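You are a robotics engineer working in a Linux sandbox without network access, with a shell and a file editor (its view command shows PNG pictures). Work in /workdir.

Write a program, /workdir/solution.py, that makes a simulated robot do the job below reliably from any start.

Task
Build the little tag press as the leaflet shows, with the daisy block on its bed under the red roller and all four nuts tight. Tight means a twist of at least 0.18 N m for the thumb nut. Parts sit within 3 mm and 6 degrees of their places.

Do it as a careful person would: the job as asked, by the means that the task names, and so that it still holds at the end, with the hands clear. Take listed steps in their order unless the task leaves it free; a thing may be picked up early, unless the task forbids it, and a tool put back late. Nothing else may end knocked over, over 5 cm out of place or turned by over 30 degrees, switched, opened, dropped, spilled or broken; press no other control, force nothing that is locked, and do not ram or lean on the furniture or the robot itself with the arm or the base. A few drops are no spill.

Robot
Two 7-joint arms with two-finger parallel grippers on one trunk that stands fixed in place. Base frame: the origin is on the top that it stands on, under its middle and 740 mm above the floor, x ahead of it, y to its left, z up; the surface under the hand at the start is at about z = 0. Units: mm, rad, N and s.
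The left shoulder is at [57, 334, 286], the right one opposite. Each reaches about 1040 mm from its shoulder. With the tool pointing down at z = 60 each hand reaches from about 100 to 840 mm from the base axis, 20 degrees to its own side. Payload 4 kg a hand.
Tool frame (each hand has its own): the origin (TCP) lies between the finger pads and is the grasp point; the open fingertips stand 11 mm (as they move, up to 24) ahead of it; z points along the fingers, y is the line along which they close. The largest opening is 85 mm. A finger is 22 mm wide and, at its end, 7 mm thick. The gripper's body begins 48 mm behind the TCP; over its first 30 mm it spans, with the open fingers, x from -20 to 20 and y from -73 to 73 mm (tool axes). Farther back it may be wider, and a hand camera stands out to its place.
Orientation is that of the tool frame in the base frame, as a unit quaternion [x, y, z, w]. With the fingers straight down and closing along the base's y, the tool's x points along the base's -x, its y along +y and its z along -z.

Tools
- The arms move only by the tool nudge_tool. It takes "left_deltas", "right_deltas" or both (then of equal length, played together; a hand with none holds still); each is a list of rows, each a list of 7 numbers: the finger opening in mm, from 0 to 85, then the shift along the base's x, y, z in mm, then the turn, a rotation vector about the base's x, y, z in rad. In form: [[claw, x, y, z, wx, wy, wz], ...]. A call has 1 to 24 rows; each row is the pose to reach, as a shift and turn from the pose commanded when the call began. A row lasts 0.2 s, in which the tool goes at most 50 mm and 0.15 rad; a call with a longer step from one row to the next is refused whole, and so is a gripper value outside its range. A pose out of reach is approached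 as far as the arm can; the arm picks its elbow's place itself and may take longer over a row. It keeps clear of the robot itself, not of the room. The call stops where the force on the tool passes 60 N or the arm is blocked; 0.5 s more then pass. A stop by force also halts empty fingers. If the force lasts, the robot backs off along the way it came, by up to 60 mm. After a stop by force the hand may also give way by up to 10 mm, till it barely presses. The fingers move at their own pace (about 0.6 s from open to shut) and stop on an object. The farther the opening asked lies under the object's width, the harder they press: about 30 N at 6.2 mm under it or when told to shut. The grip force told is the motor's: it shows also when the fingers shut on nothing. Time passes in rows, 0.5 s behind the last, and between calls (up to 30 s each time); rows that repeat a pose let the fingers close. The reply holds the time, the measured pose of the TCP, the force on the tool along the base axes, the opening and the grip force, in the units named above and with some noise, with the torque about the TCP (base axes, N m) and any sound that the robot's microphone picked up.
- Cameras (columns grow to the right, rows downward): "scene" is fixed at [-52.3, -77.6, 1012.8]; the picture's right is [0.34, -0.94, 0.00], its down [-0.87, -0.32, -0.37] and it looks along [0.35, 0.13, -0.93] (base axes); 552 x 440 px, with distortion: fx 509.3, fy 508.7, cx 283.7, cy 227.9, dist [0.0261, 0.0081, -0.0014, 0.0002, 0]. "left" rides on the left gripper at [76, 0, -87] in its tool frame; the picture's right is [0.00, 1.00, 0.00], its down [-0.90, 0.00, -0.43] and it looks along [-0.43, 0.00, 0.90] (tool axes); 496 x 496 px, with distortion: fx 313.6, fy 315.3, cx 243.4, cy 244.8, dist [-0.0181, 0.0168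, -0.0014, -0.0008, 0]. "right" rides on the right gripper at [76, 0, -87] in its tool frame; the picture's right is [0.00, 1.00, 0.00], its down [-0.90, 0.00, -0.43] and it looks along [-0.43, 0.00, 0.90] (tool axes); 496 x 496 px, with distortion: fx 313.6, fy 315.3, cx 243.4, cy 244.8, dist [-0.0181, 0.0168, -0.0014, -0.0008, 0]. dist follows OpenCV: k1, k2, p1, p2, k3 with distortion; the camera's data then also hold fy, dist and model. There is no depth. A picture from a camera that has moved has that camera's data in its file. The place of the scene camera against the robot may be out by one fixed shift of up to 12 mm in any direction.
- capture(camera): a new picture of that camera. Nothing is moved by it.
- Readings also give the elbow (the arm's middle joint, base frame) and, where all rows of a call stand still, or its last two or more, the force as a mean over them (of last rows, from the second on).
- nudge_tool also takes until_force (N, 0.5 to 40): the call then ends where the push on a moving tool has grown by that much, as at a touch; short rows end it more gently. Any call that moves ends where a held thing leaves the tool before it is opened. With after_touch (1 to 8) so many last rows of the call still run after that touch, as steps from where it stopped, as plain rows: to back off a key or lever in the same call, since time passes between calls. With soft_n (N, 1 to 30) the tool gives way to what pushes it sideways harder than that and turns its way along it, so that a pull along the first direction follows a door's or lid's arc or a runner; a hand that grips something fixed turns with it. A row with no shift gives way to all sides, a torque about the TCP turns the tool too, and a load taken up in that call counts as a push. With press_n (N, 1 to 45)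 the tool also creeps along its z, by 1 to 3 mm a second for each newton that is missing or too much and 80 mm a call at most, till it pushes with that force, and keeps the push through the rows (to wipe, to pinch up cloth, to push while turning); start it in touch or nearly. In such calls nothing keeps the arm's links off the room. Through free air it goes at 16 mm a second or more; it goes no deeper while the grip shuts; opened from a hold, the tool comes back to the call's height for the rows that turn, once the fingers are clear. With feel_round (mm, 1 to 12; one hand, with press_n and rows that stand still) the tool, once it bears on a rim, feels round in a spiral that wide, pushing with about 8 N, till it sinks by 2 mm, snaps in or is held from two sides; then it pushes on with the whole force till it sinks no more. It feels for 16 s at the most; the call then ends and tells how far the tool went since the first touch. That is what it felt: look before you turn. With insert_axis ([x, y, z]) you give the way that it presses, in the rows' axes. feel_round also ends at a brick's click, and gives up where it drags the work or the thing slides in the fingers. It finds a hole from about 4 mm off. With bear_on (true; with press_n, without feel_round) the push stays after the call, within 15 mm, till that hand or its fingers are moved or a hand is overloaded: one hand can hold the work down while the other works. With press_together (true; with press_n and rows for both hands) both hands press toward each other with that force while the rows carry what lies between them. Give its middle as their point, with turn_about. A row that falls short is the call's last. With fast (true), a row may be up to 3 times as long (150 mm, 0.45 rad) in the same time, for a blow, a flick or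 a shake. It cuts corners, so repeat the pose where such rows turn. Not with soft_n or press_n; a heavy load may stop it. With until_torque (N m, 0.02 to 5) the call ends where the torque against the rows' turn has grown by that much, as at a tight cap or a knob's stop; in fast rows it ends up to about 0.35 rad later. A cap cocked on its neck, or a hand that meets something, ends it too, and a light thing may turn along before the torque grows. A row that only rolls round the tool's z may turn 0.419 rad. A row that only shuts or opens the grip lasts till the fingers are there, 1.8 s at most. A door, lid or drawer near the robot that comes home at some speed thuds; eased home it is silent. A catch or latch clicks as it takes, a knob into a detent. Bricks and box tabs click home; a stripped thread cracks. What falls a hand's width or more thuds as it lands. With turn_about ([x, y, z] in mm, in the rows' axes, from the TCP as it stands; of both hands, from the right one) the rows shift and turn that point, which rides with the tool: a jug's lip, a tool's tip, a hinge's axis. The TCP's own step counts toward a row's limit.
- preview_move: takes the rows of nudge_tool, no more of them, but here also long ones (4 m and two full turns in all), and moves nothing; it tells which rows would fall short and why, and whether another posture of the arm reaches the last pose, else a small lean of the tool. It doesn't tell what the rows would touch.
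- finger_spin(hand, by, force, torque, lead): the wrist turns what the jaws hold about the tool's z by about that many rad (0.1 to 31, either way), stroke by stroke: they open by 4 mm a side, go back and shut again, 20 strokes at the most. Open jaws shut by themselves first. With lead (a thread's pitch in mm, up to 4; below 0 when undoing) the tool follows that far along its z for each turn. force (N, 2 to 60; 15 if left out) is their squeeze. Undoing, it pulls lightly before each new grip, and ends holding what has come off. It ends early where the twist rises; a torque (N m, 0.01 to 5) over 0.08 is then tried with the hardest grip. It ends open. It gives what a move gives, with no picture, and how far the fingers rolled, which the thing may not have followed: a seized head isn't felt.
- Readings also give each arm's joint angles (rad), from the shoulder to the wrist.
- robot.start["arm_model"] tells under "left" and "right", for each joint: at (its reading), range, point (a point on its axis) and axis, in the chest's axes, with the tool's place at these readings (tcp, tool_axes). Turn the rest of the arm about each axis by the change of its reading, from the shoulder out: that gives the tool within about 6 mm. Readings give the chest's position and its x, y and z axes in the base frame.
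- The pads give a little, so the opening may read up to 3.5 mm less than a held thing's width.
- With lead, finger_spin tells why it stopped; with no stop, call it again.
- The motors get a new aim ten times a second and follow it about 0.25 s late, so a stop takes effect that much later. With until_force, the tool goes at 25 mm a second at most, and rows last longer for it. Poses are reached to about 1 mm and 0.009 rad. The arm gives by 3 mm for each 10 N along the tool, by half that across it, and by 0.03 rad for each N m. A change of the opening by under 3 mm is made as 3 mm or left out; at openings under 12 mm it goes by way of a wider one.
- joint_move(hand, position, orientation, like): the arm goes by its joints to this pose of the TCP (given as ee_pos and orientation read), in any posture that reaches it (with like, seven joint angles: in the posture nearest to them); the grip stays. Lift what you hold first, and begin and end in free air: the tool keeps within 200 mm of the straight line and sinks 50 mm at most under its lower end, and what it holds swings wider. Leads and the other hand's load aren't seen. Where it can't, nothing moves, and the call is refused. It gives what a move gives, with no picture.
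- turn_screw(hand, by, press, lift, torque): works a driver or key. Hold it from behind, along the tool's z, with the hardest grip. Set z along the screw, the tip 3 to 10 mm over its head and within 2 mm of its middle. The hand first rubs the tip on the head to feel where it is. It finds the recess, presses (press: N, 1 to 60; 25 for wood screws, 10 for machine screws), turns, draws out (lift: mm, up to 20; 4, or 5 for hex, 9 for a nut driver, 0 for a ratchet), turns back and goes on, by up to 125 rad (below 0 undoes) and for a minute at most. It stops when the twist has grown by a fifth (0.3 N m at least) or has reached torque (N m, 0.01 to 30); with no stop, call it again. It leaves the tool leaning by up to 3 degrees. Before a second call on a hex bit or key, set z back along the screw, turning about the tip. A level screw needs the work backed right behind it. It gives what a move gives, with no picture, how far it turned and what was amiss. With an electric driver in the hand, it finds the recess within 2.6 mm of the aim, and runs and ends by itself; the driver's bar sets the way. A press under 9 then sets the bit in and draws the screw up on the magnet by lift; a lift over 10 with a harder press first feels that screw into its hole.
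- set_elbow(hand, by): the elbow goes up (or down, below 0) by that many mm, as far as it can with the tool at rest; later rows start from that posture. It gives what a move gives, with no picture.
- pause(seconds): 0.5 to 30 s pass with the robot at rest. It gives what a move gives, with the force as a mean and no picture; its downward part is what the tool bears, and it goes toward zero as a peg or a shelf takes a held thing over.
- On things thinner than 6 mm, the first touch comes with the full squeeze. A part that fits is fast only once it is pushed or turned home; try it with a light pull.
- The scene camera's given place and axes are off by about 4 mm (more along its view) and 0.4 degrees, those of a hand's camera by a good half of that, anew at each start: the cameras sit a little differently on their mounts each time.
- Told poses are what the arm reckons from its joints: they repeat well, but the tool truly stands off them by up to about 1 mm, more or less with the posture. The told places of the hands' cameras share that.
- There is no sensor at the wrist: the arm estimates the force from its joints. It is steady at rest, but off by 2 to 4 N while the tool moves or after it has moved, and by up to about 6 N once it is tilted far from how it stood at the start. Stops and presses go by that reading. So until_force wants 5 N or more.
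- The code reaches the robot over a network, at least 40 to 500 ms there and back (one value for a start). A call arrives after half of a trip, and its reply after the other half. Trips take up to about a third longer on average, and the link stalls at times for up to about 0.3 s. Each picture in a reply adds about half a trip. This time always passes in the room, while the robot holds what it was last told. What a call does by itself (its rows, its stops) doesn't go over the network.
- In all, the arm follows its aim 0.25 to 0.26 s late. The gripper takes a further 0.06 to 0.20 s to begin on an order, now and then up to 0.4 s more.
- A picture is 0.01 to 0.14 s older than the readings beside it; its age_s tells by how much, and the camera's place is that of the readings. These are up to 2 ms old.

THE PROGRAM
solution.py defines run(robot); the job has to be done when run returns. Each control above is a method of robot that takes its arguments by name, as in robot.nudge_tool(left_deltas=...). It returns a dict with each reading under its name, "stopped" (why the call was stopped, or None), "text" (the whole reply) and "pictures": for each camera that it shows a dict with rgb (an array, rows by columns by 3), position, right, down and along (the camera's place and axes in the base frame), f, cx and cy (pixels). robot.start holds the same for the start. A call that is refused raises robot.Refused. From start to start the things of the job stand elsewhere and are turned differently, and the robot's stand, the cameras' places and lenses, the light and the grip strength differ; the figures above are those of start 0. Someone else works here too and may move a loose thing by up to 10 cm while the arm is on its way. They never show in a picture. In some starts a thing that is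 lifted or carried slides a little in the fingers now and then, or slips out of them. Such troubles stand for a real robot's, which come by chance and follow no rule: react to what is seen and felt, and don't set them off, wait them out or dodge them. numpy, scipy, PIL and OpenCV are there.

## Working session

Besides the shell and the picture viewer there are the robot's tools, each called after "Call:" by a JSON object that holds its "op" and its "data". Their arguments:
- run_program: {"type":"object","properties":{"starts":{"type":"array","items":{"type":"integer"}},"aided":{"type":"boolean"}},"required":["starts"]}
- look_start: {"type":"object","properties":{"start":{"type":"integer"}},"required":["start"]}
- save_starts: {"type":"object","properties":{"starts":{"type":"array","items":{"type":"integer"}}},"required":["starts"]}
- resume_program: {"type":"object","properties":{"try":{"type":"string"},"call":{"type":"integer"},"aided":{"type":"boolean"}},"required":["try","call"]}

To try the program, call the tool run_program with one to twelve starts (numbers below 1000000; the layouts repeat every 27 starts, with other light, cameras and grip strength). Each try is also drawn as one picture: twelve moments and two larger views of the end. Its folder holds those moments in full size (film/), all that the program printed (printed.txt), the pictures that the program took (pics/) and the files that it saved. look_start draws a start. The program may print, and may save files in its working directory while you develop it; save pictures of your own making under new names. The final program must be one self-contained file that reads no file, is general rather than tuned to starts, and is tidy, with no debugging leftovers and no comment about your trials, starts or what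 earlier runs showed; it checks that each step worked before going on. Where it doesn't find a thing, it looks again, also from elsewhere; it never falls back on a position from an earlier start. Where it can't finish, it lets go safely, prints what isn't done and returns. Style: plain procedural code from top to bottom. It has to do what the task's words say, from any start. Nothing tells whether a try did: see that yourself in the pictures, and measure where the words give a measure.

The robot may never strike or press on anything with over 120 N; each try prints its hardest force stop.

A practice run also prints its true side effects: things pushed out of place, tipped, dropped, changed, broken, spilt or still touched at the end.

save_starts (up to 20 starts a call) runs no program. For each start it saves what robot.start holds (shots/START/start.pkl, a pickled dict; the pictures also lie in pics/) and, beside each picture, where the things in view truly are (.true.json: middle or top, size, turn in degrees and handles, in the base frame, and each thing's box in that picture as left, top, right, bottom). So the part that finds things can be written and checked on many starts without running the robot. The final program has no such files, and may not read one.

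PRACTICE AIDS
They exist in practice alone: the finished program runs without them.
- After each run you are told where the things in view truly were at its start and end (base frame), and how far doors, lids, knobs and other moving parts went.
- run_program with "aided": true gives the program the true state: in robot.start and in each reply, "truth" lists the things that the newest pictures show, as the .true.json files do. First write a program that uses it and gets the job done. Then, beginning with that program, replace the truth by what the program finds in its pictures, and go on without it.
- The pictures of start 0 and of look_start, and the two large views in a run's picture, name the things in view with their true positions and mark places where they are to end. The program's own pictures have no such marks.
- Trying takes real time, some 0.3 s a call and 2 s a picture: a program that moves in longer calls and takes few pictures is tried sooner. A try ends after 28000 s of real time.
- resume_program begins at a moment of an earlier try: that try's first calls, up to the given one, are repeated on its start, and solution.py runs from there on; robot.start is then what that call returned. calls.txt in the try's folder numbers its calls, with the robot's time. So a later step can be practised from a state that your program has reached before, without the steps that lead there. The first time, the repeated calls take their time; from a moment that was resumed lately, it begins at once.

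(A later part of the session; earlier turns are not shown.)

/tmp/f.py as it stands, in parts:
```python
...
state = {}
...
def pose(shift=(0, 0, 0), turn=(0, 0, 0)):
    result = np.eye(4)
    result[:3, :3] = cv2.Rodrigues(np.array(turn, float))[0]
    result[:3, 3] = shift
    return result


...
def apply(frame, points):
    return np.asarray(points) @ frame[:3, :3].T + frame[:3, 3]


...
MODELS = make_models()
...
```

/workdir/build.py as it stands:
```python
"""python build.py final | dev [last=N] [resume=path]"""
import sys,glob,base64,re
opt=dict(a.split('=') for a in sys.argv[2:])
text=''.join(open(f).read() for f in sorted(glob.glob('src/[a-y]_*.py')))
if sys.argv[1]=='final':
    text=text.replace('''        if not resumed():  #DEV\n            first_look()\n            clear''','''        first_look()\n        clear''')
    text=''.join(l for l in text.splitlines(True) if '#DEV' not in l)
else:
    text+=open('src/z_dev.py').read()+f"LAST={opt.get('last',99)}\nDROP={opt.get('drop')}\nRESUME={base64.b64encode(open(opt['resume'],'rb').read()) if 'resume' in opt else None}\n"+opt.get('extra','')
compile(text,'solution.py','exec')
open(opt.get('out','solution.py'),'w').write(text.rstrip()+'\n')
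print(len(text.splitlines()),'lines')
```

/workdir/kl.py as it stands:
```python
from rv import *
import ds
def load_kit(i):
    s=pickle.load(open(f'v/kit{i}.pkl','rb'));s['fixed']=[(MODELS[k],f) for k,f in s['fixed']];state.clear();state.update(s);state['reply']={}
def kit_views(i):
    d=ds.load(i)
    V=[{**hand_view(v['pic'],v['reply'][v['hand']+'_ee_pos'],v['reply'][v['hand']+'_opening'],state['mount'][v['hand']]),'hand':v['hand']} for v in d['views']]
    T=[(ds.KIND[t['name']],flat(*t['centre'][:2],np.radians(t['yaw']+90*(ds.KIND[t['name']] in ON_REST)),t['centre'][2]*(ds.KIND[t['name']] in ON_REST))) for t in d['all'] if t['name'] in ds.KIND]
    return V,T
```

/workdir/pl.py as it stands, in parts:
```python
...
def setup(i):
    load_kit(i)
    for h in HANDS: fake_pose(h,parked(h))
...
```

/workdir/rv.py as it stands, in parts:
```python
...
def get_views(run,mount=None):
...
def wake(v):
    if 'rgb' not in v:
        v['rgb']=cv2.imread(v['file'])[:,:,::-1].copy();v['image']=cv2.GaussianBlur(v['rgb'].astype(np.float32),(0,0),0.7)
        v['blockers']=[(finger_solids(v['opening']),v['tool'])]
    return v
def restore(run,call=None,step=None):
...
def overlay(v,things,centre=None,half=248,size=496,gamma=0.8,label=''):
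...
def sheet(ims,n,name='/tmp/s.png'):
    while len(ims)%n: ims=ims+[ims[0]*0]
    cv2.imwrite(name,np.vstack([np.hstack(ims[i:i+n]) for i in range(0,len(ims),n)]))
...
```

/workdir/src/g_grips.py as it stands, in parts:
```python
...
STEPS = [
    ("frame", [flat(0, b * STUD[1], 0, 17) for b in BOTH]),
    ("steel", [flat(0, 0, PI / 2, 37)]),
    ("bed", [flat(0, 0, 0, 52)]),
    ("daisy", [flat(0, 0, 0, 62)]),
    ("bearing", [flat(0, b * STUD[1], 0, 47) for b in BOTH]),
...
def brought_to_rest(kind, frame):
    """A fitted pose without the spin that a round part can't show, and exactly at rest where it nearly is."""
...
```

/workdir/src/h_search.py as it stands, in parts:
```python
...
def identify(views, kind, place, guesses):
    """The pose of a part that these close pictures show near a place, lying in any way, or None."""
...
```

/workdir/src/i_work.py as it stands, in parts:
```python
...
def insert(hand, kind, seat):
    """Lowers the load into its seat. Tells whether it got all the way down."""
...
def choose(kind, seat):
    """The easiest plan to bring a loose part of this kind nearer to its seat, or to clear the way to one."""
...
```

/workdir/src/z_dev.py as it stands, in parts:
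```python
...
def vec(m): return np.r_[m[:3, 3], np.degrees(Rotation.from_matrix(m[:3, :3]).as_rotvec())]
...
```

```bash
cd /workdir && export OMP_NUM_THREADS=1 OPENBLAS_NUM_THREADS=1 && ls v/kit*.pkl | tr '\n' ' '; (timeout 560 python pl.py q 0 2 3 4 5 7 8 9 10 11 12 > /tmp/pa.txt 2>&1 &) ; timeout 560 python pl.py q 13 14 15 16 17 18 19 21 22 24 25 > /tmp/pb.txt 2>&1; sleep 5; cat /tmp/pa.txt /tmp/pb.txt
```

```text
v/kit0.pkl v/kit1.pkl v/kit10.pkl v/kit11.pkl v/kit12.pkl v/kit13.pkl v/kit14.pkl v/kit15.pkl v/kit16.pkl v/kit17.pkl v/kit18.pkl v/kit19.pkl v/kit2.pkl v/kit21.pkl v/kit22.pkl v/kit24.pkl v/kit25.pkl v/kit3.pkl v/kit4.pkl v/kit5.pkl v/kit6.pkl v/kit7.pkl v/kit8.pkl v/kit9.pkl 0
   relays ste20 nut20
2
   relays fra45 bed0 dai20 rub35 pre0 bar10
3
   rubber l [247. 399.] cost 46.4 tilt 35 gap 1.1 room 0.31 1s  to 21:222 relay 13:74[350. 240.]
   relays fra10 dai20 rub35 bar10 nut20
4
   bar r [170. -41.] cost 11.4 tilt 0 gap 1.6 room 0.22 0s  to 20:205 carry 12:189
   relays dai0
5
   aside bearing [140.  51.] [410. 140.]
   nut l [122. -66.] cost 9.8 tilt 0 gap 0.5 room 0.52 0s  to 14:206 carry 21:190
   relays fra35
7
   relays dai45 pre10
8
   bar r [174. 329.] cost 9.8 tilt 0 gap 1.9 room 0.57 0s park 31:430 to 67:430 carry 14:189
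   relays ste20 nut20 nut20
9
   relays dai10 pre10 pre10
10
   relays bea10 pre20 nut20
11
   relays
12
   relays bar20 bar10 nut20 nut10
13
   relays pre10 nut10 nut20
14
   relays
15
   bar l [465. 315.] cost 8.8 tilt 0 gap 1.1 room 0.53 0s  to 11:205 carry 9:189
   relays fra55 fra45 bea0 rub10 pre20 nut20 nut20
16
   relays ste10 rub20 bar10
17
   relays fra20 pre20
18
   relays fra35 nut10
19
   relays ste10 rub20 pre20
21
   aside bar [ 158. -257.] [310. -20.]
   bar r [ 643. -192.] cost 17.4 tilt 0 gap 1.6 room 1.08 0s park 46:430 to 33:430 carry 22:206
   relays fra0 dai10 bea10
22
   relays ste20 dai0 rub45 nut0 nut0
24
   relays bar10 nut20
25
   relays fra0 bar20 nut10
```

```bash
cd /workdir && export OMP_NUM_THREADS=1 OPENBLAS_NUM_THREADS=1 && cat > /tmp/t15.py <<'E'
import sys;sys.path.insert(0,'/workdir')
from pl import *
import pl
pl.CUR=15
setup(15)
fr=[p for p in state['parts'] if p['kind']=='frame']
P=pose((893,282,37),np.radians((-91,52,91)))
P=brought_to_rest('frame',P);print(P.round(2))
fr[0]['seat']=STEPS[0][1][0];fr[1]['pose']=P
for k in range(4):
    t0=time.time();p=choose('frame',STEPS[0][1][1])
    print(p['part']['kind'],p['hand'],p['cost'],vec(p['from']).round(),vec(p['grip']).round(),None if p['relay'] is None else vec(p['relay']).round(),time.time()-t0)
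    if p['relay'] is None: break
    p['part']['pose']=p['relay']
E
python /tmp/t15.py; grep -n -i -E "hunt|slipped|identif" runs/015_start{3,9,12,20,23,15}/log.txt | cut -c1-220 | head -60
```

```text
[[  0.    -0.86  -0.51 893.  ]
 [  0.    -0.51   0.86 282.  ]
 [ -1.    -0.     0.    37.  ]
 [  0.     0.     0.     1.  ]]
frame left 51.970490760715776 [893. 282.  37. -91.  52.  91.] [-32.   0.  96. 172.  -0.  54.] [610. 380.   0.   0.   0.  60.] 4.602376222610474
frame left 0.0 [610. 380.   0.   0.   0.  60.] [   0.    0.   90.  127. -127.    0.] None 0.07622766494750977
runs/015_start3/log.txt:167: 176    389 SLIPPED [ 264.59 -172.3    30.1 ] {'stopped': 'stopped in row 4 (left hand): the held thing left the tool; the commanded p', 'stopped in row 4 (left hand)': 'the held thing left th
runs/015_start3/log.txt:171: 182    397 hunt bearing 0 [(0.75, [227.0, -186.0, 11.0, -80.0, -49.0, 49.0]), (0.65, [181.0, -163.0, 11.0, -55.0, 88.0, -88.0]), (0.27, [200.0, -170.0, 50.0, 95.0, -153.0, 0.0])]
runs/015_start9/log.txt:164: 168    368 SLIPPED [ 317.32 -216.75   84.4 ] {'stopped': 'stopped in row 5 (left hand): the held thing left the tool; the commanded p', 'stopped in row 5 (left hand)': 'the held thing left th
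runs/015_start9/log.txt:168: 174    377 hunt bearing 0 [(0.67, [240.0, -194.0, 11.0, -68.0, -71.0, 71.0]), (0.56, [189.0, -195.0, 11.0, -70.0, 68.0, -68.0]), (0.24, [224.0, -204.0, 50.0, -2.0, 180.0, 0.0])]
runs/015_start9/log.txt:299: 328    697 hunt pressure 0 [(0.59, [317.0, -377.0, -0.0, 0.0, 0.0, 120.0]), (0.47, [319.0, -378.0, 19.0, -156.0, 90.0, 0.0])]
runs/015_start12/log.txt:58:  53    179 SLIPPED [ 402.98 -462.24   71.76] {'stopped': 'stopped in row 4 (right hand): the held thing left the tool; the commanded ', 'stopped in row 4 (right hand)': 'the held thing left t
runs/015_start12/log.txt:62:  59    190 hunt frame 0 [(0.65, [417.0, -566.0, 14.0, -4.0, -129.0, 121.0]), (0.09, [447.0, -549.0, 37.0, 70.0, 69.0, -70.0])]
runs/015_start12/log.txt:154: 175    472 SLIPPED [284.02 -88.26  79.73] {'stopped': 'stopped in row 18 (right hand): the held thing left the tool; the commanded', 'stopped in row 18 (right hand)': 'the held thing left th
runs/015_start12/log.txt:158: 181    483 hunt bed 0 []
runs/015_start12/log.txt:161: 185    492 hunt bed 1 [(0.13, [3.0, 347.0, 14.0, -172.0, 53.0, 0.0]), (0.07, [-3.0, 349.0, -0.0, 0.0, -0.0, 149.0])]
runs/015_start12/log.txt:163: 206    568 hunt bed 2 [(0.13, [3.0, 347.0, 14.0, -172.0, 53.0, 0.0]), (0.1, [15.0, -312.0, 14.0, 167.0, -67.0, 0.0]), (0.08, [10.0, 351.0, -0.0, 0.0, -0.0, 137.0])]
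runs/015_start12/log.txt:169: 215    592 hunt bed 3 [(0.13, [3.0, 347.0, 14.0, -172.0, 53.0, 0.0]), (0.09, [15.0, -312.0, 14.0, 167.0, -67.0, 0.0]), (0.08, [10.0, 351.0, -0.0, 0.0, -0.0, 137.0])]
runs/015_start20/log.txt:36:  30    125 SLIPPED [ 293.1  -181.83   34.4 ] {'stopped': 'stopped in row 4 (left hand): the held thing left the tool; the commanded p', 'stopped in row 4 (left hand)': 'the held thing left th
runs/015_start20/log.txt:40:  36    134 hunt frame 0 [(0.63, [314.0, -182.0, -0.0, 0.0, 0.0, -3.0]), (0.31, [281.0, -177.0, 37.0, 1.0, 90.0, -1.0]), (0.23, [376.0, -176.0, 37.0, 127.0, 1.0, -127.0])]
runs/015_start20/log.txt:71:  71    199 SLIPPED [ 314.8  -181.65   34.59] {'stopped': 'stopped in row 5 (left hand): the held thing left the tool; the commanded p', 'stopped in row 5 (left hand)': 'the held thing left th
runs/015_start20/log.txt:75:  77    208 hunt frame 0 [(0.6, [333.0, -181.0, -0.0, 0.0, 0.0, -5.0]), (0.21, [299.0, -180.0, 37.0, -0.0, 90.0, 0.0])]
runs/015_start20/log.txt:85:  90    234 hunt frame 0 [(0.49, [334.0, -203.0, 14.0, -9.0, 127.0, -119.0]), (0.42, [353.0, -301.0, 14.0, -93.0, -10.0, 9.0])]
runs/015_start20/log.txt:193: 208    450 SLIPPED [231.04  74.08 120.  ] {'stopped': 'stopped in row 5 (right hand): the held thing left the tool; the commanded ', 'stopped in row 5 (right hand)': 'the held thing left the
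runs/015_start20/log.txt:197: 215    460 hunt bearing 0 [(0.71, [221.0, 98.0, 11.0, -82.0, 43.0, -43.0]), (0.61, [262.0, 127.0, 11.0, -49.0, -94.0, 94.0]), (0.22, [250.0, 115.0, 50.0, -165.0, 72.0, 0.0])]
runs/015_start23/log.txt:122: 119    293 SLIPPED [390.38   8.97 134.19] {'stopped': 'stopped in row 13 (right hand): the held thing left the tool; the commanded', 'stopped in row 13 (right hand)': 'the held thing left th
runs/015_start23/log.txt:126: 125    302 hunt daisy 0 [(0.74, [386.0, -86.0, 17.0, 126.0, -128.0, -0.0]), (0.57, [387.0, -86.0, 0.0, 0.0, 0.0, 89.0])]
runs/015_start23/log.txt:280: 309    674 hunt pressure 0 [(0.64, [397.0, -160.0, -0.0, -0.0, -0.0, 72.0]), (0.47, [396.0, -159.0, 19.0, -106.0, 146.0, 0.0])]
runs/015_start23/log.txt:376: 408    839 SLIPPED [229.28   2.69  77.69] {'stopped': 'stopped in row 5 (left hand): the held thing left the tool; the commanded p', 'stopped in row 5 (left hand)': 'the held thing left the 
runs/015_start23/log.txt:380: 414    848 hunt nut 0 [(0.72, [187.0, -35.0, -0.0, 0.0, 0.0, -0.0]), (0.44, [185.0, -35.0, 15.0, 0.0, -180.0, -0.0])]
runs/015_start23/log.txt:389: 423    867 SLIPPED [186.8  -35.21  30.29] {'stopped': 'stopped in row 5 (left hand): the held thing left the tool; the commanded p', 'stopped in row 5 (left hand)': 'the held thing left the 
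runs/015_start23/log.txt:393: 429    876 hunt nut 0 [(0.72, [193.0, -39.0, -0.0, -0.0, 0.0, 0.0]), (0.44, [193.0, -37.0, 15.0, -0.0, 180.0, 0.0])]
runs/015_start15/log.txt:78:  76    205 SLIPPED [901.63 260.3   93.68] {'stopped': 'stopped in row 7 (left hand): the held thing left the tool; the commanded p', 'stopped in row 7 (left hand)': 'the held thing left the t
runs/015_start15/log.txt:81:  85    221 hunt frame 0 [(0.59, [893.0, 281.0, 37.0, -92.0, 52.0, 92.0]), (0.48, [841.0, 367.0, 37.0, 46.0, 81.0, -46.0])]
```

```bash
cd /workdir && export OMP_NUM_THREADS=1 OPENBLAS_NUM_THREADS=1 && cat > /tmp/tid.py <<'E'
import sys;sys.path.insert(0,'/workdir')
from rv import *
import rv,time
cases=[('015_start3','bearing',176,184,(227,-186,11)),('015_start9','bearing',168,176,(240,-194,11)),('015_start9','pressure',320,330,(317,-377,9)),
('015_start12','frame',53,61,(417,-520,11)),('015_start12','bed',175,186,None),('015_start20','frame',84,92,(334,-250,14)),('015_start20','bearing',208,217,(221,98,11)),
('015_start23','daisy',119,127,(386,-86,9)),('015_start23','nut',408,416,(187,-35,8)),('015_start15','frame',76,87,(870,320,37))]
ims=[]
for run,kind,a,b,place in cases:
    state.clear();V=get_views(run);restore(run,b)
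    state['load']=None
    for p in state['parts']:
        if p['kind']==kind and p['seat'] is None and p['pose'] is not None and place is not None and np.linalg.norm(apply(p['pose'],MODELS[kind]['middle'])[:2]-place[:2])<60: p['pose']=None
    guesses=[]
    if place is None: guesses=[state['press']@STEPS[2][1][0]];place=guesses[0][:3,3]
    views=[wake(v) for c,v in V.items() if a<c<=b]
    t0=time.time();print(run,kind,[v['call'] for v in views])
    f=identify(views,kind,np.array(place,float),guesses)
    print('   ->',None if f is None else vec(f).round(),round(time.time()-t0))
    for v in views[:2]: ims.append(overlay(v,[(kind,f)] if f is not None else [],place,100,300))
sheet(ims,5)
E
python /tmp/tid.py
```

```text
015_start3 bearing [180, 182, 184]
identify bearing 38 [(249, 0.92, [226.0, -185.0, 11.0, 55.0, -88.0, -88.0]), (248, 0.92, [226.0, -185.0, 11.0, -80.0, -49.0, 49.0]), (180, 0.8, [181.0, -163.0, 11.0, 80.0, 49.0, 49.0])]
   -> [ 226. -185.   11.   55.  -88.  -88.] 10
015_start9 bearing [172, 174, 176]
identify bearing 70 [(188, 0.85, [239.0, -193.0, 11.0, -68.0, -71.0, 71.0]), (188, 0.85, [239.0, -193.0, 11.0, 70.0, -68.0, -68.0]), (187, 0.85, [239.0, -193.0, 11.0, 70.0, -68.0, -68.0])]
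   -> [ 239. -193.   11.  -68.  -71.   71.] 15
015_start9 pressure [321, 323, 325, 328, 330]
identify pressure 36 [(182, 0.84, [317.0, -377.0, 0.0, 0.0, 0.0, 119.0]), (182, 0.84, [317.0, -377.0, 0.0, -0.0, 0.0, -61.0]), (181, 0.84, [317.0, -377.0, 0.0, -0.0, 0.0, -61.0])]
   -> [ 317. -377.    0.    0.    0.  119.] 10
015_start12 frame [57, 59, 61]
identify frame 34 [(370, 0.85, [421.0, -567.0, 14.0, -8.0, -127.0, 120.0]), (48, 0.54, [408.0, -666.0, 7.0, 7.0, 119.0, 127.0]), (-176, 0.25, [437.0, -612.0, 93.0, -39.0, -156.0, -24.0])]
   -> [ 421. -567.   14.   -8. -127.  120.] 7
015_start12 bed [179, 181, 183, 185]
identify bed 34 [(510, 0.89, [285.0, -91.0, 52.0, -0.0, 0.0, 87.0]), (510, 0.89, [285.0, -91.0, 52.0, -0.0, 0.0, 87.0]), (304, 0.98, [285.0, -91.0, 62.0, 131.0, 124.0, -0.0])]
   -> [285. -91.  52.  -0.   0.  87.] 12
015_start20 frame [86, 88, 90, 92]
identify frame 36 [(668, 0.89, [333.0, -203.0, 12.0, 88.0, 7.0, 7.0]), (662, 0.88, [333.0, -203.0, 12.0, -9.0, 120.0, -125.0]), (653, 0.88, [333.0, -203.0, 12.0, -9.0, 120.0, -125.0])]
   -> [ 333. -203.   12.   88.    7.    7.] 14
015_start20 bearing [212, 215, 217]
identify bearing 42 [(232, 0.89, [221.0, 97.0, 11.0, -82.0, 43.0, -43.0]), (232, 0.89, [221.0, 97.0, 11.0, 49.0, 94.0, 94.0]), (230, 0.89, [222.0, 97.0, 11.0, -83.0, 43.0, -43.0])]
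   -> [221.  97.  11. -82.  43. -43.] 10
015_start23 daisy [123, 125, 127]
identify daisy 36 [(176, 0.9, [386.0, -86.0, 17.0, -128.0, -126.0, 0.0]), (176, 0.9, [386.0, -86.0, 17.0, 126.0, -128.0, -0.0]), (174, 0.9, [386.0, -86.0, 17.0, 126.0, -128.0, -0.0])]
   -> [ 386.  -86.   17. -128. -126.    0.] 8
015_start23 nut [412, 414, 416]
identify nut 36 [(126, 0.96, [187.0, -35.0, 0.0, 0.0, 0.0, 28.0]), (124, np.float64(0.96), [186.0, -35.0, 0.0, 0.0, 0.0, 35.0]), (52, 0.64, [187.0, -36.0, 20.0, 30.0, 177.0, 2.0])]
   -> [187. -35.   0.   0.   0.  28.] 7
015_start15 frame [83, 85]
identify frame 36 [(282, 0.84, [894.0, 282.0, 37.0, -91.0, 52.0, 91.0]), (281, 0.84, [894.0, 282.0, 37.0, -91.0, 52.0, 91.0]), (113, 0.64, [842.0, 367.0, 37.0, 46.0, 81.0, -46.0])]
   -> [894. 282.  37. -91.  52.  91.] 8
```

```bash
cd /workdir && for d in runs/015_*; do echo -n "$d: "; grep gripped $d/log.txt | awk '{s+=$5;n++} END {print s/n}'; done; python build.py dev last=5
```

```text
runs/015_start0: 29.88
runs/015_start1: 22.8783
runs/015_start12: 25.5625
runs/015_start15: 35.6
runs/015_start20: 29.6167
runs/015_start22: 26.8231
runs/015_start23: 25.7455
runs/015_start25: 42.7842
runs/015_start3: 32.7
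runs/015_start4: 42.6952
runs/015_start6: 29.9
runs/015_start9: 32.6571
2004 lines
```

Call:
{"op": "run_program", "data": {"starts": [1,6,12,23], "aided": true}}

```text
start 1: the program ran to its end; ended at 409 s after 192 calls; force stops 0; side effects: none; picture: runs/016_start1/film.png
truly, at the start (base frame, mm): tag press base middle [505.0, 305.0, 69.0], turned 180.0 degrees; side frame middle [701.0, 421.0, 50.0], turned 54.0 degrees; bearing block middle [451.0, 171.0, 25.0], turned 32.0 degrees; pressure block middle [660.0, 267.0, 9.0], turned -127.0 degrees; bridge bar middle [608.0, 460.0, 5.0], turned 19.0 degrees; side frame middle [101.0, 477.0, 50.0], turned -86.0 degrees; bearing block middle [369.0, 172.0, 25.0], turned 9.0 degrees; pressure block middle [479.0, 456.0, 9.0], turned -69.0 degrees; bridge bar middle [340.0, 317.0, 5.0], turned -132.0 degrees; steel roller middle [850.0, 269.0, 21.0], turned -152.0 degrees; rubber roller middle [910.0, 301.0, 22.0], turned -152.0 degrees; press bed middle [115.0, 204.0, 7.0], turned 176.0 degrees; daisy relief block middle [239.0, 141.0, 9.0], turned -82.0 degrees; thumb nut middle [361.0, 423.0, 8.0], turned -97.0 degrees; thumb nut middle [268.0, 260.0, 8.0], turned -99.0 degrees; thumb nut middle [20.0, 98.0, 8.0], turned -105.0 degrees
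truly, at the end (base frame, mm): tag press base middle [505.0, 305.0, 69.0], turned 180.0 degrees; side frame middle [505.0, 255.0, 67.0], turned 0.0 degrees; bearing block middle [451.0, 171.0, 25.0], turned 32.0 degrees; pressure block middle [660.0, 267.0, 9.0], turned -127.0 degrees; bridge bar middle [608.0, 460.0, 5.0], turned 19.0 degrees; side frame middle [506.0, 354.0, 67.0], turned -180.0 degrees; bearing block middle [369.0, 172.0, 25.0], turned 9.0 degrees; pressure block middle [479.0, 456.0, 9.0], turned -69.0 degrees; bridge bar middle [340.0, 317.0, 5.0], turned -132.0 degrees; steel roller middle [506.0, 305.0, 37.0], turned 180.0 degrees; rubber roller middle [910.0, 301.0, 22.0], turned -152.0 degrees; press bed middle [506.0, 304.0, 59.0], turned 0.0 degrees; daisy relief block middle [506.0, 304.0, 71.0], turned 0.0 degrees; thumb nut middle [361.0, 423.0, 8.0], turned -97.0 degrees; thumb nut middle [268.0, 260.0, 8.0], turned -99.0 degrees; thumb nut middle [20.0, 98.0, 8.0], turned -105.0 degrees
The press is built.

start 6: the program ran to its end; ended at 534 s after 195 calls; force stops 0; side effects: none; picture: runs/016_start6/film.png
truly, at the start (base frame, mm): tag press base middle [234.0, -223.0, 69.0], turned -24.0 degrees; side frame middle [-4.0, 118.0, 50.0], turned -10.0 degrees; bearing block middle [374.0, -63.0, 25.0], turned -26.0 degrees; pressure block middle [120.0, 189.0, 9.0], turned -28.0 degrees; bridge bar middle [123.0, -85.0, 5.0], turned 98.0 degrees; side frame middle [544.0, -453.0, 50.0], turned 60.0 degrees; bearing block middle [648.0, -229.0, 25.0], turned -76.0 degrees; pressure block middle [354.0, -8.0, 9.0], turned 2.0 degrees; bridge bar middle [450.0, -335.0, 5.0], turned 134.0 degrees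; steel roller middle [189.0, 7.0, 21.0], turned -44.0 degrees; rubber roller middle [140.0, 54.0, 22.0], turned -44.0 degrees; press bed middle [557.0, -211.0, 7.0], turned 55.0 degrees; daisy relief block middle [361.0, -135.0, 9.0], turned -153.0 degrees; thumb nut middle [688.0, -196.0, 8.0], turned -178.0 degrees; thumb nut middle [710.0, -427.0, 8.0], turned -111.0 degrees; thumb nut middle [435.0, -388.0, 8.0], turned -20.0 degrees
truly, at the end (base frame, mm): tag press base middle [234.0, -223.0, 69.0], turned -24.0 degrees; side frame middle [213.0, -270.0, 67.0], turned 156.0 degrees; bearing block middle [374.0, -63.0, 25.0], turned -26.0 degrees; pressure block middle [121.0, 192.0, 9.0], turned -25.0 degrees; bridge bar middle [123.0, -85.0, 5.0], turned 98.0 degrees; side frame middle [255.0, -178.0, 67.0], turned 155.0 degrees; bearing block middle [648.0, -229.0, 25.0], turned -76.0 degrees; pressure block middle [354.0, -8.0, 9.0], turned 2.0 degrees; bridge bar middle [450.0, -335.0, 5.0], turned 134.0 degrees; steel roller middle [235.0, -224.0, 37.0], turned 155.0 degrees; rubber roller middle [140.0, 54.0, 22.0], turned -44.0 degrees; press bed middle [234.0, -223.0, 59.0], turned 156.0 degrees; daisy relief block middle [235.0, -223.0, 71.0], turned 156.0 degrees; thumb nut middle [710.0, -427.0, 8.0], turned -111.0 degrees; thumb nut middle [435.0, -388.0, 8.0], turned -20.0 degrees; thumb nut middle [449.0, -159.0, 8.0], turned -177.0 degrees
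The press is built.

start 12: the program ran to its end; ended at 373 s after 142 calls; force stops 0; side effects: none; picture: runs/016_start12/film.png
truly, at the start (base frame, mm): tag press base middle [285.0, -87.0, 69.0], turned -93.0 degrees; side frame middle [349.0, 114.0, 50.0], turned -44.0 degrees; bearing block middle [170.0, 36.0, 25.0], turned -166.0 degrees; pressure block middle [411.0, -8.0, 9.0], turned -111.0 degrees; bridge bar middle [411.0, -118.0, 5.0], turned -134.0 degrees; side frame middle [394.0, -501.0, 50.0], turned -117.0 degrees; bearing block middle [165.0, -217.0, 25.0], turned -161.0 degrees; pressure block middle [480.0, -461.0, 9.0], turned 169.0 degrees; bridge bar middle [574.0, -359.0, 5.0], turned -168.0 degrees; steel roller middle [401.0, 199.0, 21.0], turned -87.0 degrees; rubber roller middle [398.0, 267.0, 22.0], turned -87.0 degrees; press bed middle [228.0, -414.0, 7.0], turned 168.0 degrees; daisy relief block middle [406.0, -205.0, 9.0], turned -57.0 degrees; thumb nut middle [144.0, -164.0, 8.0], turned -176.0 degrees; thumb nut middle [123.0, -42.0, 8.0], turned -148.0 degrees; thumb nut middle [358.0, -333.0, 8.0], turned -60.0 degrees
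truly, at the end (base frame, mm): tag press base middle [285.0, -87.0, 69.0], turned -93.0 degrees; side frame middle [335.0, -91.0, 67.0], turned -94.0 degrees; bearing block middle [170.0, 36.0, 25.0], turned -166.0 degrees; pressure block middle [411.0, -8.0, 9.0], turned -111.0 degrees; bridge bar middle [411.0, -118.0, 5.0], turned -134.0 degrees; side frame middle [235.0, -85.0, 67.0], turned 86.0 degrees; bearing block middle [165.0, -217.0, 25.0], turned -161.0 degrees; pressure block middle [480.0, -461.0, 9.0], turned 169.0 degrees; bridge bar middle [574.0, -359.0, 5.0], turned -168.0 degrees; steel roller middle [285.0, -87.0, 37.0], turned -93.0 degrees; rubber roller middle [398.0, 267.0, 22.0], turned -87.0 degrees; press bed middle [285.0, -89.0, 59.0], turned -93.0 degrees; daisy relief block middle [285.0, -88.0, 71.0], turned -93.0 degrees; thumb nut middle [144.0, -164.0, 8.0], turned -176.0 degrees; thumb nut middle [123.0, -42.0, 8.0], turned -148.0 degrees; thumb nut middle [358.0, -333.0, 8.0], turned -60.0 degrees
The press is built.

start 23: the program ran to its end; ended at 398 s after 166 calls; force stops 0; side effects: none; picture: runs/016_start23/film.png
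truly, at the start (base frame, mm): tag press base middle [357.0, 95.0, 69.0], turned 90.0 degrees; side frame middle [127.0, 196.0, 50.0], turned -114.0 degrees; bearing block middle [444.0, 368.0, 25.0], turned 62.0 degrees; pressure block middle [347.0, 227.0, 9.0], turned -178.0 degrees; bridge bar middle [378.0, 534.0, 5.0], turned 168.0 degrees; side frame middle [210.0, -163.0, 50.0], turned -62.0 degrees; bearing block middle [362.0, -361.0, 25.0], turned -75.0 degrees; pressure block middle [491.0, -191.0, 9.0], turned 76.0 degrees; bridge bar middle [373.0, 307.0, 5.0], turned 173.0 degrees; steel roller middle [306.0, 395.0, 21.0], turned -95.0 degrees; rubber roller middle [312.0, 463.0, 22.0], turned -95.0 degrees; press bed middle [390.0, -150.0, 7.0], turned 112.0 degrees; daisy relief block middle [581.0, -190.0, 9.0], turned 20.0 degrees; thumb nut middle [137.0, -63.0, 8.0], turned 135.0 degrees; thumb nut middle [373.0, -288.0, 8.0], turned 21.0 degrees; thumb nut middle [566.0, -349.0, 8.0], turned -113.0 degrees
truly, at the end (base frame, mm): tag press base middle [357.0, 95.0, 69.0], turned 90.0 degrees; side frame middle [307.0, 96.0, 67.0], turned -91.0 degrees; bearing block middle [444.0, 368.0, 25.0], turned 62.0 degrees; pressure block middle [347.0, 227.0, 9.0], turned -178.0 degrees; side frame middle [407.0, 95.0, 67.0], turned -90.0 degrees; bearing block middle [362.0, -361.0, 25.0], turned -75.0 degrees; pressure block middle [491.0, -191.0, 9.0], turned 76.0 degrees; bridge bar middle [373.0, 307.0, 5.0], turned 173.0 degrees; steel roller middle [357.0, 96.0, 37.0], turned -90.0 degrees; rubber roller middle [312.0, 463.0, 22.0], turned -95.0 degrees; press bed middle [357.0, 96.0, 59.0], turned 90.0 degrees; daisy relief block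 middle [357.0, 96.0, 71.0], turned 89.0 degrees; thumb nut middle [137.0, -63.0, 8.0], turned 135.0 degrees; thumb nut middle [373.0, -288.0, 8.0], turned 21.0 degrees; thumb nut middle [165.0, -276.0, 8.0], turned -156.0 degrees; tea tin middle [277.0, -630.0, 32.0], turned -90.0 degrees
The press is built.
```

```bash
cd /workdir; cat lg.py; python lg.py 016_start12 0 200 'TRUTH|found|mount|way|elbow' | cut -c1-190
```

```text
"""compact log view: python lg.py RUN first_call last_call [regex to drop]"""
import sys,re
run,a,b=sys.argv[1],int(sys.argv[2]),int(sys.argv[3]);drop=sys.argv[4] if len(sys.argv)>4 else 'zzzz'
for l in open(f'runs/{run}/log.txt'):
    m=re.match(r'\s*(\d+)\s+(\d+) (.*)',l)
    if not m: print(l.rstrip()[:200]);continue
    if a<=int(m[1])<=b and not re.search(drop,m[3]):
        t=re.sub(r'-?\d+\.\d*',lambda x:(f'{float(x[0]):.2f}'.rstrip('0').rstrip('.') if abs(float(x[0]))<1 else f'{float(x[0]):.1f}'.removesuffix('.0')),m[3])
        t=re.sub(r'\s+',' ',t).replace('[ ','[').replace(' ]',']').replace("{'stopped': ",'').replace('np.float64','')
        print(m[1],m[2] if 'SLIP' in t or '==' in t else '',re.sub(r"'stopped in row \d+ \(\w+ hand\): (.{32}).*",r'\1',t)[:200])
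26  press [1.6 -0.55 -0.11 -0 -0 -0.33] 0.84 1
26  ######## step 1 frame cpu 76
26 122 == plan frame left 0.33 [348.5 113.3 -0 0 0 136] [0 0 89.7 127.3 -127.3 0] False
28  confirm frame [-0.06 -1.6 -0.01 0 0 0.11] 0.84 0.83
29  at grip [0.42 -0.11 -0.19 -0.21 -0.09 0.06] [-0.8 0.5 2.3]
30  gripped 73.8 25.5
31  gauge frame [-0.3 -0.03 0.04 -0.16 -0.09 -0.22] 0.73 [-1.1 -0.01 1.5 -0.01 0.54 0.16] 0.85
33  load frame [-0.03 -0.04 -0 -0 -0.02 -0.12] 0.81 [0.06 -0 -0.08 0 -0.04 -0.01] 0.81 
35  load frame [0.02 0.02 -0.01 -0.06 0.06 0.11] 0.81 [0.18 0 -0.24 0 -0.08 0] 0.82 
35  press [-0.56 0.38 -0.04 0 0 -0.21] 0.75 1
37  load frame [-0.01 0.04 -0.01 0.03 0.04 0.02] 0.79 [0.21 -0 -0.27 0.01 -0.11 0.02] 0.81 
37  press [0.28 -0.06 -0.03 0 0 0.04] 0.76 1
37  hover [0.13 -0.21 137.3 -0.11 -0.15 -0.28]
39  load frame [0 -0.01 -0.01 0 -0.02 0] 0.84 [0.21 0.01 -0.28 0 -0.11 0.02] 0.84 
39  press [0.11 -0.11 -0.04 0 0 0.07] 0.76 1
39  hover [-0.74 0.26 129.6 0.12 0.31 0.22]
43  move ends the force on the tool changed by
43  down [-0.49 0.06 0.38 0.13 -0.03 -0.24] [0.3 0.1 -0.6]
48  press [-0.15 -0.05 -0.13 -0 0 -0.06] 0.63 1
48  in seat frame [-0.74 -0.32 -0.76 -0.09 0.05 -0.34] 0.84
48  ######## step 2 frame cpu 78
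48 173 == plan frame right 3.2 [393.1 -501.2 -0 0 0 62.9] [0 0 89.7 127.3 -127.3 0] False
52  confirm frame [0.51 -0.12 -0.01 0 0 -0.09] 0.81 0.84
53  at grip [0.09 -0.32 0.11 -0 -0 0.02] [1 0.5 0.1]
54  gripped 73.8 25.7
55  gauge frame [-0.08 0.12 0.04 0.11 -0.27 0.18] 0.76 [-0.91 -0.11 1.4 -0.06 0.38 -0.07] 0.84
57  load frame [0.01 -0.01 0 -0.03 -0.03 0.06] 0.81 [-0.01 -0 0.05 -0 0 -0.01] 0.83 
62  load frame [0.17 -0.06 -0 0.03 0.05 -0.31] 0.72 [0.03 -0 -0.05 -0 -0.01 -0.01] 0.72 
62  press [-0.9 0.5 -0.07 -0 0 -0.41] 0.64 1
64  load frame [-0.05 -0 -0.01 0.01 0.01 -0.05] 0.7 [0.15 -0.01 -0.22 -0.01 -0.08 -0.01] 0.69 
64  press [-0.11 -0.09 -0.06 -0 0 -0] 0.66 1
64  hover [-0.41 0.29 137.3 -0.11 0.1 0.25]
66  load frame [-0.02 0.02 -0.01 0.01 -0.01 0.04] 0.71 [0.17 0 -0.27 -0.01 -0.12 0.03] 0.73 
66  press [0.19 -0.06 -0.08 -0 -0 0.04] 0.68 1
66  hover [-0.18 -0.73 130.1 -0.1 0.09 0.17]
70  move ends the force on the tool changed by
70  down [0.08 -0.29 0.37 -0.22 0.09 0.17] [-0.1 -0.7 -2.3]
75  press [-0.12 0.09 -0.18 -0 0 0.1] 0.62 1
75  in seat frame [0.61 0.2 -0.79 0.24 -0.16 0.28] 0.82
75  ######## step 3 steel cpu 88
75 239 == plan steel right 7.1 [401.3 196.4 21 0 -0 3] [0 0 13.1 180 0 0] False
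78  confirm steel [-0.02 2.5 -0 -0 -0 -0.37] 0.72 0.71
79  at grip [-0.39 -0.43 -0.25 -0.11 -0 0.39] [1 -0.4 0.7]
80  gripped 29 25.3
81  gauge steel [0.5 0.01 0 -0 0.2 -0.11] 0.67 [0.12 -0.03 -0.2 0.01 0.8 0.04] 0.67
83  load steel [0.01 0.02 0 -0.01 0.01 0.02] 0.7 [-0.12 0.01 0.25 -0 -0.26 -0] 0.72 
85  load steel [-0.05 0.02 0 -0.01 0.02 -0.05] 0.73 [-0.02 0 0.05 -0 -0.05 -0.01] 0.76 
85  press [0.57 0.03 -0.15 0 -0 0.29] 0.8 1
87  load steel [0.01 -0.02 -0 0.01 -0.01 0.03] 0.75 [-0.01 0 0.02 0 -0.04 -0] 0.78 
87  press [-0.18 0.01 -0.14 0 -0 -0.02] 0.77 1
87  hover [0.21 -0.42 102.9 -0.01 -0.1 -0.16]
89  load steel [0.06 0.02 -0 -0 -0.03 0.01] 0.77 [0.02 -0.01 -0.01 0 -0.07 0.01] 0.78 
89  press [0.48 -0.11 -0.16 0 -0 -0.01] 0.76 1
89  hover [0.15 0.59 94.6 -0.02 -0.07 -0.17]
93  move ends the force on the tool changed by
93  down [0.12 -0.14 0.89 -0.13 -0.19 0.18] [0.2 0.3 -2.3]
98  press [-0.31 0.01 -0.16 0 -0 0.15] 0.76 1
98  in seat steel [-0.32 -0.1 0.07 -0 0.16 -0.35] 0.63
98  ######## step 4 bed cpu 95
98 288 == plan bed right 9 [228.3 -415.3 -0 -0 0 167.8] [-66 0 20.8 0 180 0] False
100  confirm bed [-0.19 -0.58 -0.02 0 0 -0.07] 0.99 0.79
101  at grip [-0.29 0.42 0.21 -0.01 -0.11 0.01] [0.8 -0.4 -0.5]
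102  gripped 56 26.4
103  gauge bed [-0.2 0.1 0.01 -0.12 0.04 0.44] 0.7 [-0.83 -0.09 1.5 0.03 -1.2 -0.12] 0.85
105  load bed [-0.53 -0.14 -0 -0.05 0.39 -0.14] 0.91 [0.33 0.11 -0.99 0.08 1 0.09] 0.92 
108  load bed [0.08 0.07 -0.01 0.01 -0.03 0.07] 0.83 [0.27 -0.02 -0.63 0.02 0.51 -0.05] 0.83 
108  press [-0.37 0.02 -0.05 0 0 0.19] 0.8 1
110  load bed [-0.01 0.05 -0 0.04 0.03 -0] 0.87 [0.3 -0.06 -0.78 0.04 0.68 -0.07] 0.89 
110  press [-0.14 0.32 -0.05 -0 0 -0.13] 0.57 1
110  hover [-0.39 1.1 23.3 0.04 0.07 0.44]
112  load bed [0.02 0.01 -0 0.06 0.01 0.05] 0.89 [0.25 -0.06 -0.68 0.05 0.62 -0.08] 0.92 
112  press [-0.02 -0.01 -0.05 0 0 -0.04] 0.63 1
112  hover [0.21 -0.23 16.9 -0.02 0.08 -0.06]
115  down [0.26 0.78 5.2 0.07 -0.16 0.27] [1.1 -0.5 0.6]
120  press [0.72 -0.23 -0.17 0 0 -0.15] 0.73 1
120  in seat bed [1.2 -0.07 -0.36 -0.13 -0.1 0.07] 0.92
120  ######## step 5 daisy cpu 98
120 330 == plan daisy right 0.92 [403.7 -205.8 -0 -0 -0 122.9] [0 0 26.4 127.3 -127.3 0] False
122  confirm daisy [-0.5 -1.9 -0 -0 0 -0.03] 0.88 0.59
123  at grip [-0.44 0.81 -0.19 -0.08 -0.14 0.05] [0.7 -0.3 -0.5]
124  gripped 50 26
125  gauge daisy [0.1 0.04 0.01 -0.02 0.12 -0.06] 0.83 [-0.43 -0.03 0.55 0.05 0.09 0.05] 0.87
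127  load daisy [0.02 -0 0.01 0.09 -0.06 0.04] 0.88 [-0.17 0.01 0.33 -0 -0.25 -0] 0.87 
129  load daisy [-0.04 0.04 0 0.04 0.11 -0.05] 0.83 [-0.08 -0.01 -0.07 -0.02 0.35 0.01] 0.83 
129  press [-0.21 0.11 -0.19 0 0 0.08] 0.84 1
131  load daisy [0.03 -0.03 0.01 0.03 -0.13 -0.06] 0.79 [-0.04 0.01 0.42 0.03 -0.76 0.05] 0.77 
131  press [-0.12 -0.34 -0.33 0 0 0] 0.7 1
131  hover [-0.26 0.79 20.4 0.55 0.22 -0.33]
133  load daisy [0.05 0 0 0.04 -0.12 0.08] 0.77 [-0.1 0 0.42 -0.01 -0.65 0.01] 0.77 
133  press [0.17 -0.19 -0.38 0 0 -0.01] 0.71 1
133  hover [0.13 0.1 12.9 -0.01 -0.07 0.06]
136  move ends the force on the tool changed by
136  down [0.58 0.22 0.47 -0.01 -0.18 0.06] [-0.2 0.5 -0.2]
141  press [0.17 0.45 -0.16 0 -0 0.07] 0.78 1
141  in seat daisy [0.35 0.02 -0.15 -0.76 0.1 0.03] 0.91
142  end
```

```bash
cd /workdir && for s in 1 6 23; do echo == $s; python lg.py 016_start$s 0 300 '^(found|mount|way|press|hover|at grip|gripped|move ends the|move ends \{.stopped.: .stopped in row . \(\w+ hand\): the force)|TRUTH|^load.*[^D]$|^confirm|^move ends' | cut -c1-190; done
```

```text
== 1
25  ######## step 1 frame cpu 71
25 114 == plan frame left 0.12 [701.3 420.1 -0 -0 0 53.7] [0 0 89.7 127.3 -127.3 0] False
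27  elbow up 53.7 [-5.1 -63.9 48.9] [0.4 0.2 -0.3 -0.07 0.14 -0.11] 2
31  gauge frame [-0.21 0.1 0.03 0.21 -0.12 0.14] 0.77 [-0.93 -0.04 1.4 0.01 0.45 0.09] 0.87
43  down [-0.1 0.22 0.57 0.17 0.09 0.15] [-0.4 -0.3 -2.4]
48  in seat frame [0.67 0.89 -0.8 -0.01 -0.25 0.19] 0.85
48  ######## step 2 frame cpu 73
48 158 == plan frame left 44.2 [102.6 476 -0 0 -0 95] [0 -3.9 64.7 -94.2 94.2 49] [390 540 0 -0 -0 -150]
54  gauge frame [0.2 -0.04 0.04 0.02 -0.12 -0.07] 0.75 [-0.33 0.01 1.4 -0.17 0.76 -0.11] 0.81
61  set down [0.4 -0.48 0.08 -0.18 0.02 0.22]
64 188 == plan frame left 0.14 [390 540 0 -0 -0 -150] [0 0 89.7 127.3 -127.3 0] False
69  gauge frame [-0.3 -0.06 0.04 -0.28 -0.03 0.18] 0.81 [-0.7 0.03 1.2 -0.01 0.29 0.04] 0.89
83  down [-0.06 -0.31 0.23 -0.21 0.01 0.11] [0.8 -0.5 -3.2]
88  in seat frame [0.67 -0.45 -1 0.13 -0.18 -0.04] 0.86
88  ######## step 3 steel cpu 80
88 227 == plan steel left 49.4 [850 268.5 21 -0 0 118] [12.8 0 12.8 166.3 0 -68.9] [710 380 14.7 0 0 120]
95  gauge steel [0.99 -0.19 0.01 0.09 0.08 0.05] 0.69 [-0.16 -0.02 0.33 0.01 0.01 0.01] 0.64
99  load steel [-0.04 0.05 -0.01 -0.05 -0.04 -0.13] 0.58 [1.2 -0.02 2.8 0.05 6.8 0.14] 0.74 SLID
101  set down [0.16 0.53 -0.11 0.31 -0.21 -0.33]
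104 258 == plan steel left 0 [710 380 14.7 0 0 120] [0 0 13.1 180 0 0] False
109  gauge steel [0.06 0.03 -0.01 -0.01 0.06 0.29] 0.45 [0.63 -0.09 -1.1 0.02 0.91 -0.08] 0.76
121  down [0.02 -0.35 -0.17 0.31 0.03 -0.24] [0.7 -0.2 -3]
126  in seat steel [-0.24 -0.41 -0.08 -0 0.02 0.44] 0.73
126  ######## step 4 bed cpu 90
126 291 == plan bed right 28.2 [116.9 203.9 -0 0 -0 -3.6] [66 0 20.8 0 180 0] [210 20 0 -0 -0 -150]
129  elbow up 53 [-41.8 85.9 48.3] [-0.53 0.07 -0.3 -0.1 -0.06 0] 1.9
131  elbow up 49 [-72.1 22.3 42.9] [-0.12 0.19 -0.6 -0.03 -0.11 -0] 1.8
136  gauge bed [0.53 -0.11 0.06 -0.22 -0.46 -0.22] 0.92 [-0.11 -0.01 0.57 -0.06 0.39 -0] 0.98
143  set down [-0.14 -0.78 0.15 0.36 0.04 0.35]
146 334 == plan bed left 2.2 [210 20 0 -0 -0 -150] [66 0 20.8 0 180 0] False
154  gauge bed [-0.03 0.03 0.04 0.06 -0.16 0.18] 0.99 [-0.08 -0 0.38 0.04 0.29 0.01] 0.99
165  down [-0.14 0.39 5.1 -0.03 -0.23 0.39] [0.7 0.8 -1.4]
170  in seat bed [-0.37 0.21 -0.79 0.07 0.24 0.25] 1
170  ######## step 5 daisy cpu 99
170 374 == plan daisy left 7.8 [238.9 139 -0 0 0 96.8] [0 0 26.4 127.3 -127.3 0] False
175  gauge daisy [0.12 0.03 0.01 0.05 0.05 0.06] 0.88 [-0.17 0 0.23 0.05 0.01 0.07] 0.87
186  down [-0.51 0.07 0.27 -0.08 0.07 0.09] [0.4 0.5 -0.2]
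191  in seat daisy [-0.33 0.11 0.77 -0.2 -0.23 0.04] 0.75
192  end
== 6
26  ######## step 1 frame cpu 78
26 123 == plan frame right 8.1 [-3.1 120.7 -0 0 -0 170.2] [0 0 89.7 127.3 -127.3 0] False
30  elbow up 49.1 [-79.1 20.8 44] [-0.02 0.5 -0.1 -0 0 0] 2
35  gauge frame [-0.25 -0.06 0.04 0.07 -0.14 -0.11] 0.74 [-1.1 0.12 1.6 0.11 0.55 0.18] 0.83
38   heard None
38 164 SLIPPED [26.4 132.1 115.8] the held thing left the tool; th
44  hunt frame 300 [(0.35, [39, 162, 14, -83, 50, -47]), (0.22, [125, 218, 14, -54, -94, 89])] [[74.4, 176.1, 28], [-113.6, 320.1, 28]]
50  elbow up 52.4 [-79.1 -33.2 47.8] [0.42 -0.23 -0.65 0.02 0.01 0.14] 2.1
53  identify frame 38 [(524, 0.9, [41, 163, 13, 48, 79, 96]), (524, 0.9, [41, 163, 13, -71, 43, -52]), (524, 0.9, [41, 163, 13, 48, 79, 96])]
53 200 == plan frame right 6.6 [543.2 -453.9 -0 -0 -0 60.1] [0 0 89.7 127.3 -127.3 0] False
60  gauge frame [-0.37 -0.03 0.02 0.26 0.22 -0.19] 0.78 [-0.9 0.14 1.2 0.15 0.53 0.27] 0.84
73  down [-0.42 0.19 0.28 0.04 0.1 0.06] [-1.9 -0.8 -2.3]
78  in seat frame [0.04 0.16 -0.9 0.04 -0.13 -0.17] 0.89
78  ######## step 2 frame cpu 111
78 269 == plan frame right 41.4 [40.7 162.9 13.1 48.1 78.9 95.5] [0 3.9 64.7 94.2 94.2 -49] [450 -120 0 0 0 180]
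84  gauge frame [-0.23 0.03 0.02 0.18 -0.04 0.26] 0.87 [-0.32 0.01 0.67 0.1 0.66 0.08] 0.92
93  set down [-0.5 -0.49 -0.13 -0.09 -0.01 0.19]
96 314 == plan frame left 1.9 [450 -120 0 0 0 180] [0 0 89.7 127.3 127.3 0] False
99  elbow up 50.2 [-60 -59 47.2] [-0.01 0.45 -0.3 -0 0 0] 2.4
104  gauge frame [0.06 0.04 0.05 0.33 -0.48 0.61] 0.7 [-1.4 -0.02 1.9 -0.03 0.6 -0.01] 0.89
117  down [-0.22 -0.5 0.66 -0.22 0.21 0.17] [-0.3 0.4 -1.2]
122  in seat frame [-0.25 -1.2 -0.98 -0.21 0.19 0.02] 0.86
122  ######## step 3 steel cpu 121
122 370 == plan steel left 7 [189 9.6 21 -0 0 46.1] [0 0 13.1 180 0 0] False
127  gauge steel [0.22 -0.01 0.01 -0.01 0.12 0.31] 0.78 [-0.03 -0.01 0.07 0 0.2 0.02] 0.77
140  down [0.47 0.25 0.69 -0 -0.24 -0.19] [-1.3 0.2 -2.7]
145  in seat steel [-0.06 0.44 0.56 -0 -0.25 -0.59] 0.73
145  ######## step 4 bed cpu 123
145 414 == plan bed right 9.4 [557.4 -213 -0 -0 0 54.9] [-66 0 20.8 180 0 0] False
152  gauge bed [-0.07 0.04 0.06 0.1 -0.44 0.24] 0.93 [-0.15 0.01 0.68 -0.01 0.49 -0.01] 1
164  down [-0.08 0.41 5.1 0.13 0.08 0.11] [-1.5 -0.3 1.5]
169  in seat bed [-0.1 -0.43 -0.4 0.17 -0.06 0.43] 1
169  ######## step 5 daisy cpu 136
169 474 == plan daisy left 2.1 [362.1 -135.6 -0 -0 -0 27.1] [0 0 26.4 127.3 -127.3 0] False
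177  gauge daisy [0.54 -0.01 0.01 0.06 0.04 -0.22] 0.79 [-0.74 -0.03 1.1 0.07 -0.44 0.11] 0.86
188  down [0.08 -0.23 0.69 -0.26 -0.23 -0.17] [-1.4 1.8 0.8]
193  in seat daisy [0.33 0.26 -0.12 -0.78 -0.26 -0.31] 0.81
195  end
== 23
25  ######## step 1 frame cpu 73
25 116 == plan frame left 0 [206.6 -162 -0 0 0 117.9] [0 0 89.7 127.3 -127.3 0] False
30  gauge frame [1.1 -0.05 0.05 0.03 -0.38 -0.58] 0.69 [-1.4 0.03 2.1 0.01 0.72 -0.02] 0.88
42  down [-0.02 -0.49 0.7 -0.09 -0.04 -0.32] [2 -0.5 -1.3]
47  in seat frame [-0.14 1 -0.8 0.2 0.05 -0.27] 0.88
47  ######## step 2 frame cpu 75
47 159 == plan frame right 1.5 [126.3 195.6 -0 0 0 66.2] [0 0 89.7 127.3 -127.3 0] False
54  gauge frame [1.1 -0.04 0.04 -0.02 -0.43 -0.17] 0.75 [-0.94 0.03 1.6 0.04 0.32 0.03] 0.86
67  load frame [0.79 -0.06 -0 -0.14 0.36 0.01] 0.54 [-0.4 -0.04 5.2 -0.06 0.72 -0.04] 0.83 SLID
67  down [-0.26 -2 -0.05 -0.92 0.16 -0.08] [-0.5 -0.2 -3.7]
72  in seat frame [0.18 -0.8 -1.3 0.24 0.05 0.01] 0.9
72  ######## step 3 steel cpu 81
72 206 == plan steel left 16.9 [305.2 389.3 21 0 0 -1.8] [0 0 13.1 180 0 0] False
79  gauge steel [0.08 0.04 -0 -0.02 0.18 0.16] 0.67 [0.29 -0.05 -0.69 0.01 0.93 -0.03] 0.79
91  down [0.36 0.87 0.29 0.32 -0.2 -0.15] [-1.9 -0.1 -1.2]
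96  in seat steel [-0.02 0.13 0.09 -0 -0.22 -0.43] 0.65
96  ######## step 4 bed cpu 85
96 251 == plan bed left 0.48 [389.5 -151.1 -0 -0 0 112.8] [66 0 20.8 0 180 0] False
98  elbow up 65.5 [-81.7 -41.8 61.4] [-0.11 -0.26 -0.4 0.06 0.1 -0] 2
102  gauge bed [0.41 0.01 0.06 0.29 -0.6 0.34] 0.93 [-0.08 0.01 0.64 -0.03 0.37 -0] 1
105   heard None
105 266 SLIPPED [402.9 -134.4 73.9] the held thing left the tool; th
111  hunt bed 300 [(0.75, [389, -138, -0, -0, 0, 105])] [[386.9, -142.4, 24], [562.9, -114.4, 48], [414.9, -158.4, 144]]
119  identify bed 36 [(471, 0.88, [389, -138, 0, 0, 0, 105]), (471, 0.88, [389, -138, 0, -0, 0, -75]), (471, 0.88, [389, -138, -0, -0, 0, -75])]
119 300 == plan bed left 0 [389 -138.2 0 0 0 105.1] [-66 0 20.8 0 180 0] False
124  gauge bed [0.22 0.03 0.01 -0.03 0.05 0.32] 0.74 [-0.9 -0.08 1.5 -0.06 -0.98 -0.08] 0.95
135  down [-0.36 -0.12 5 -0.18 0.1 -0.37] [-0.5 -1.7 1.1]
140  in seat bed [0.18 -0.4 -0.4 0.31 -0.14 -0.15] 0.98
140  ######## step 5 daisy cpu 111
140 346 == plan daisy right 3 [580.4 -189.9 -0 0 0 21.2] [0 0 26.4 127.3 -127.3 0] False
147  gauge daisy [0.04 -0.01 0 0.05 -0.15 0.01] 0.85 [0.01 0.01 0.33 0.11 -0.79 0.04] 0.86
151  elbow up 48.4 [-70 27 43.4] [0.81 0.59 0 0 0 -0.34] 1.8
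159  down [0.1 -0.27 -0.01 -0.07 0.07 -0.14] [0.6 -1.4 3.7]
164  in seat daisy [0.12 0.14 0.07 -0.45 0.23 0.07] 0.94
166  end
```

```bash
cd /workdir && python build.py dev && cp -r src /tmp/src_017
```

```text
2004 lines
```

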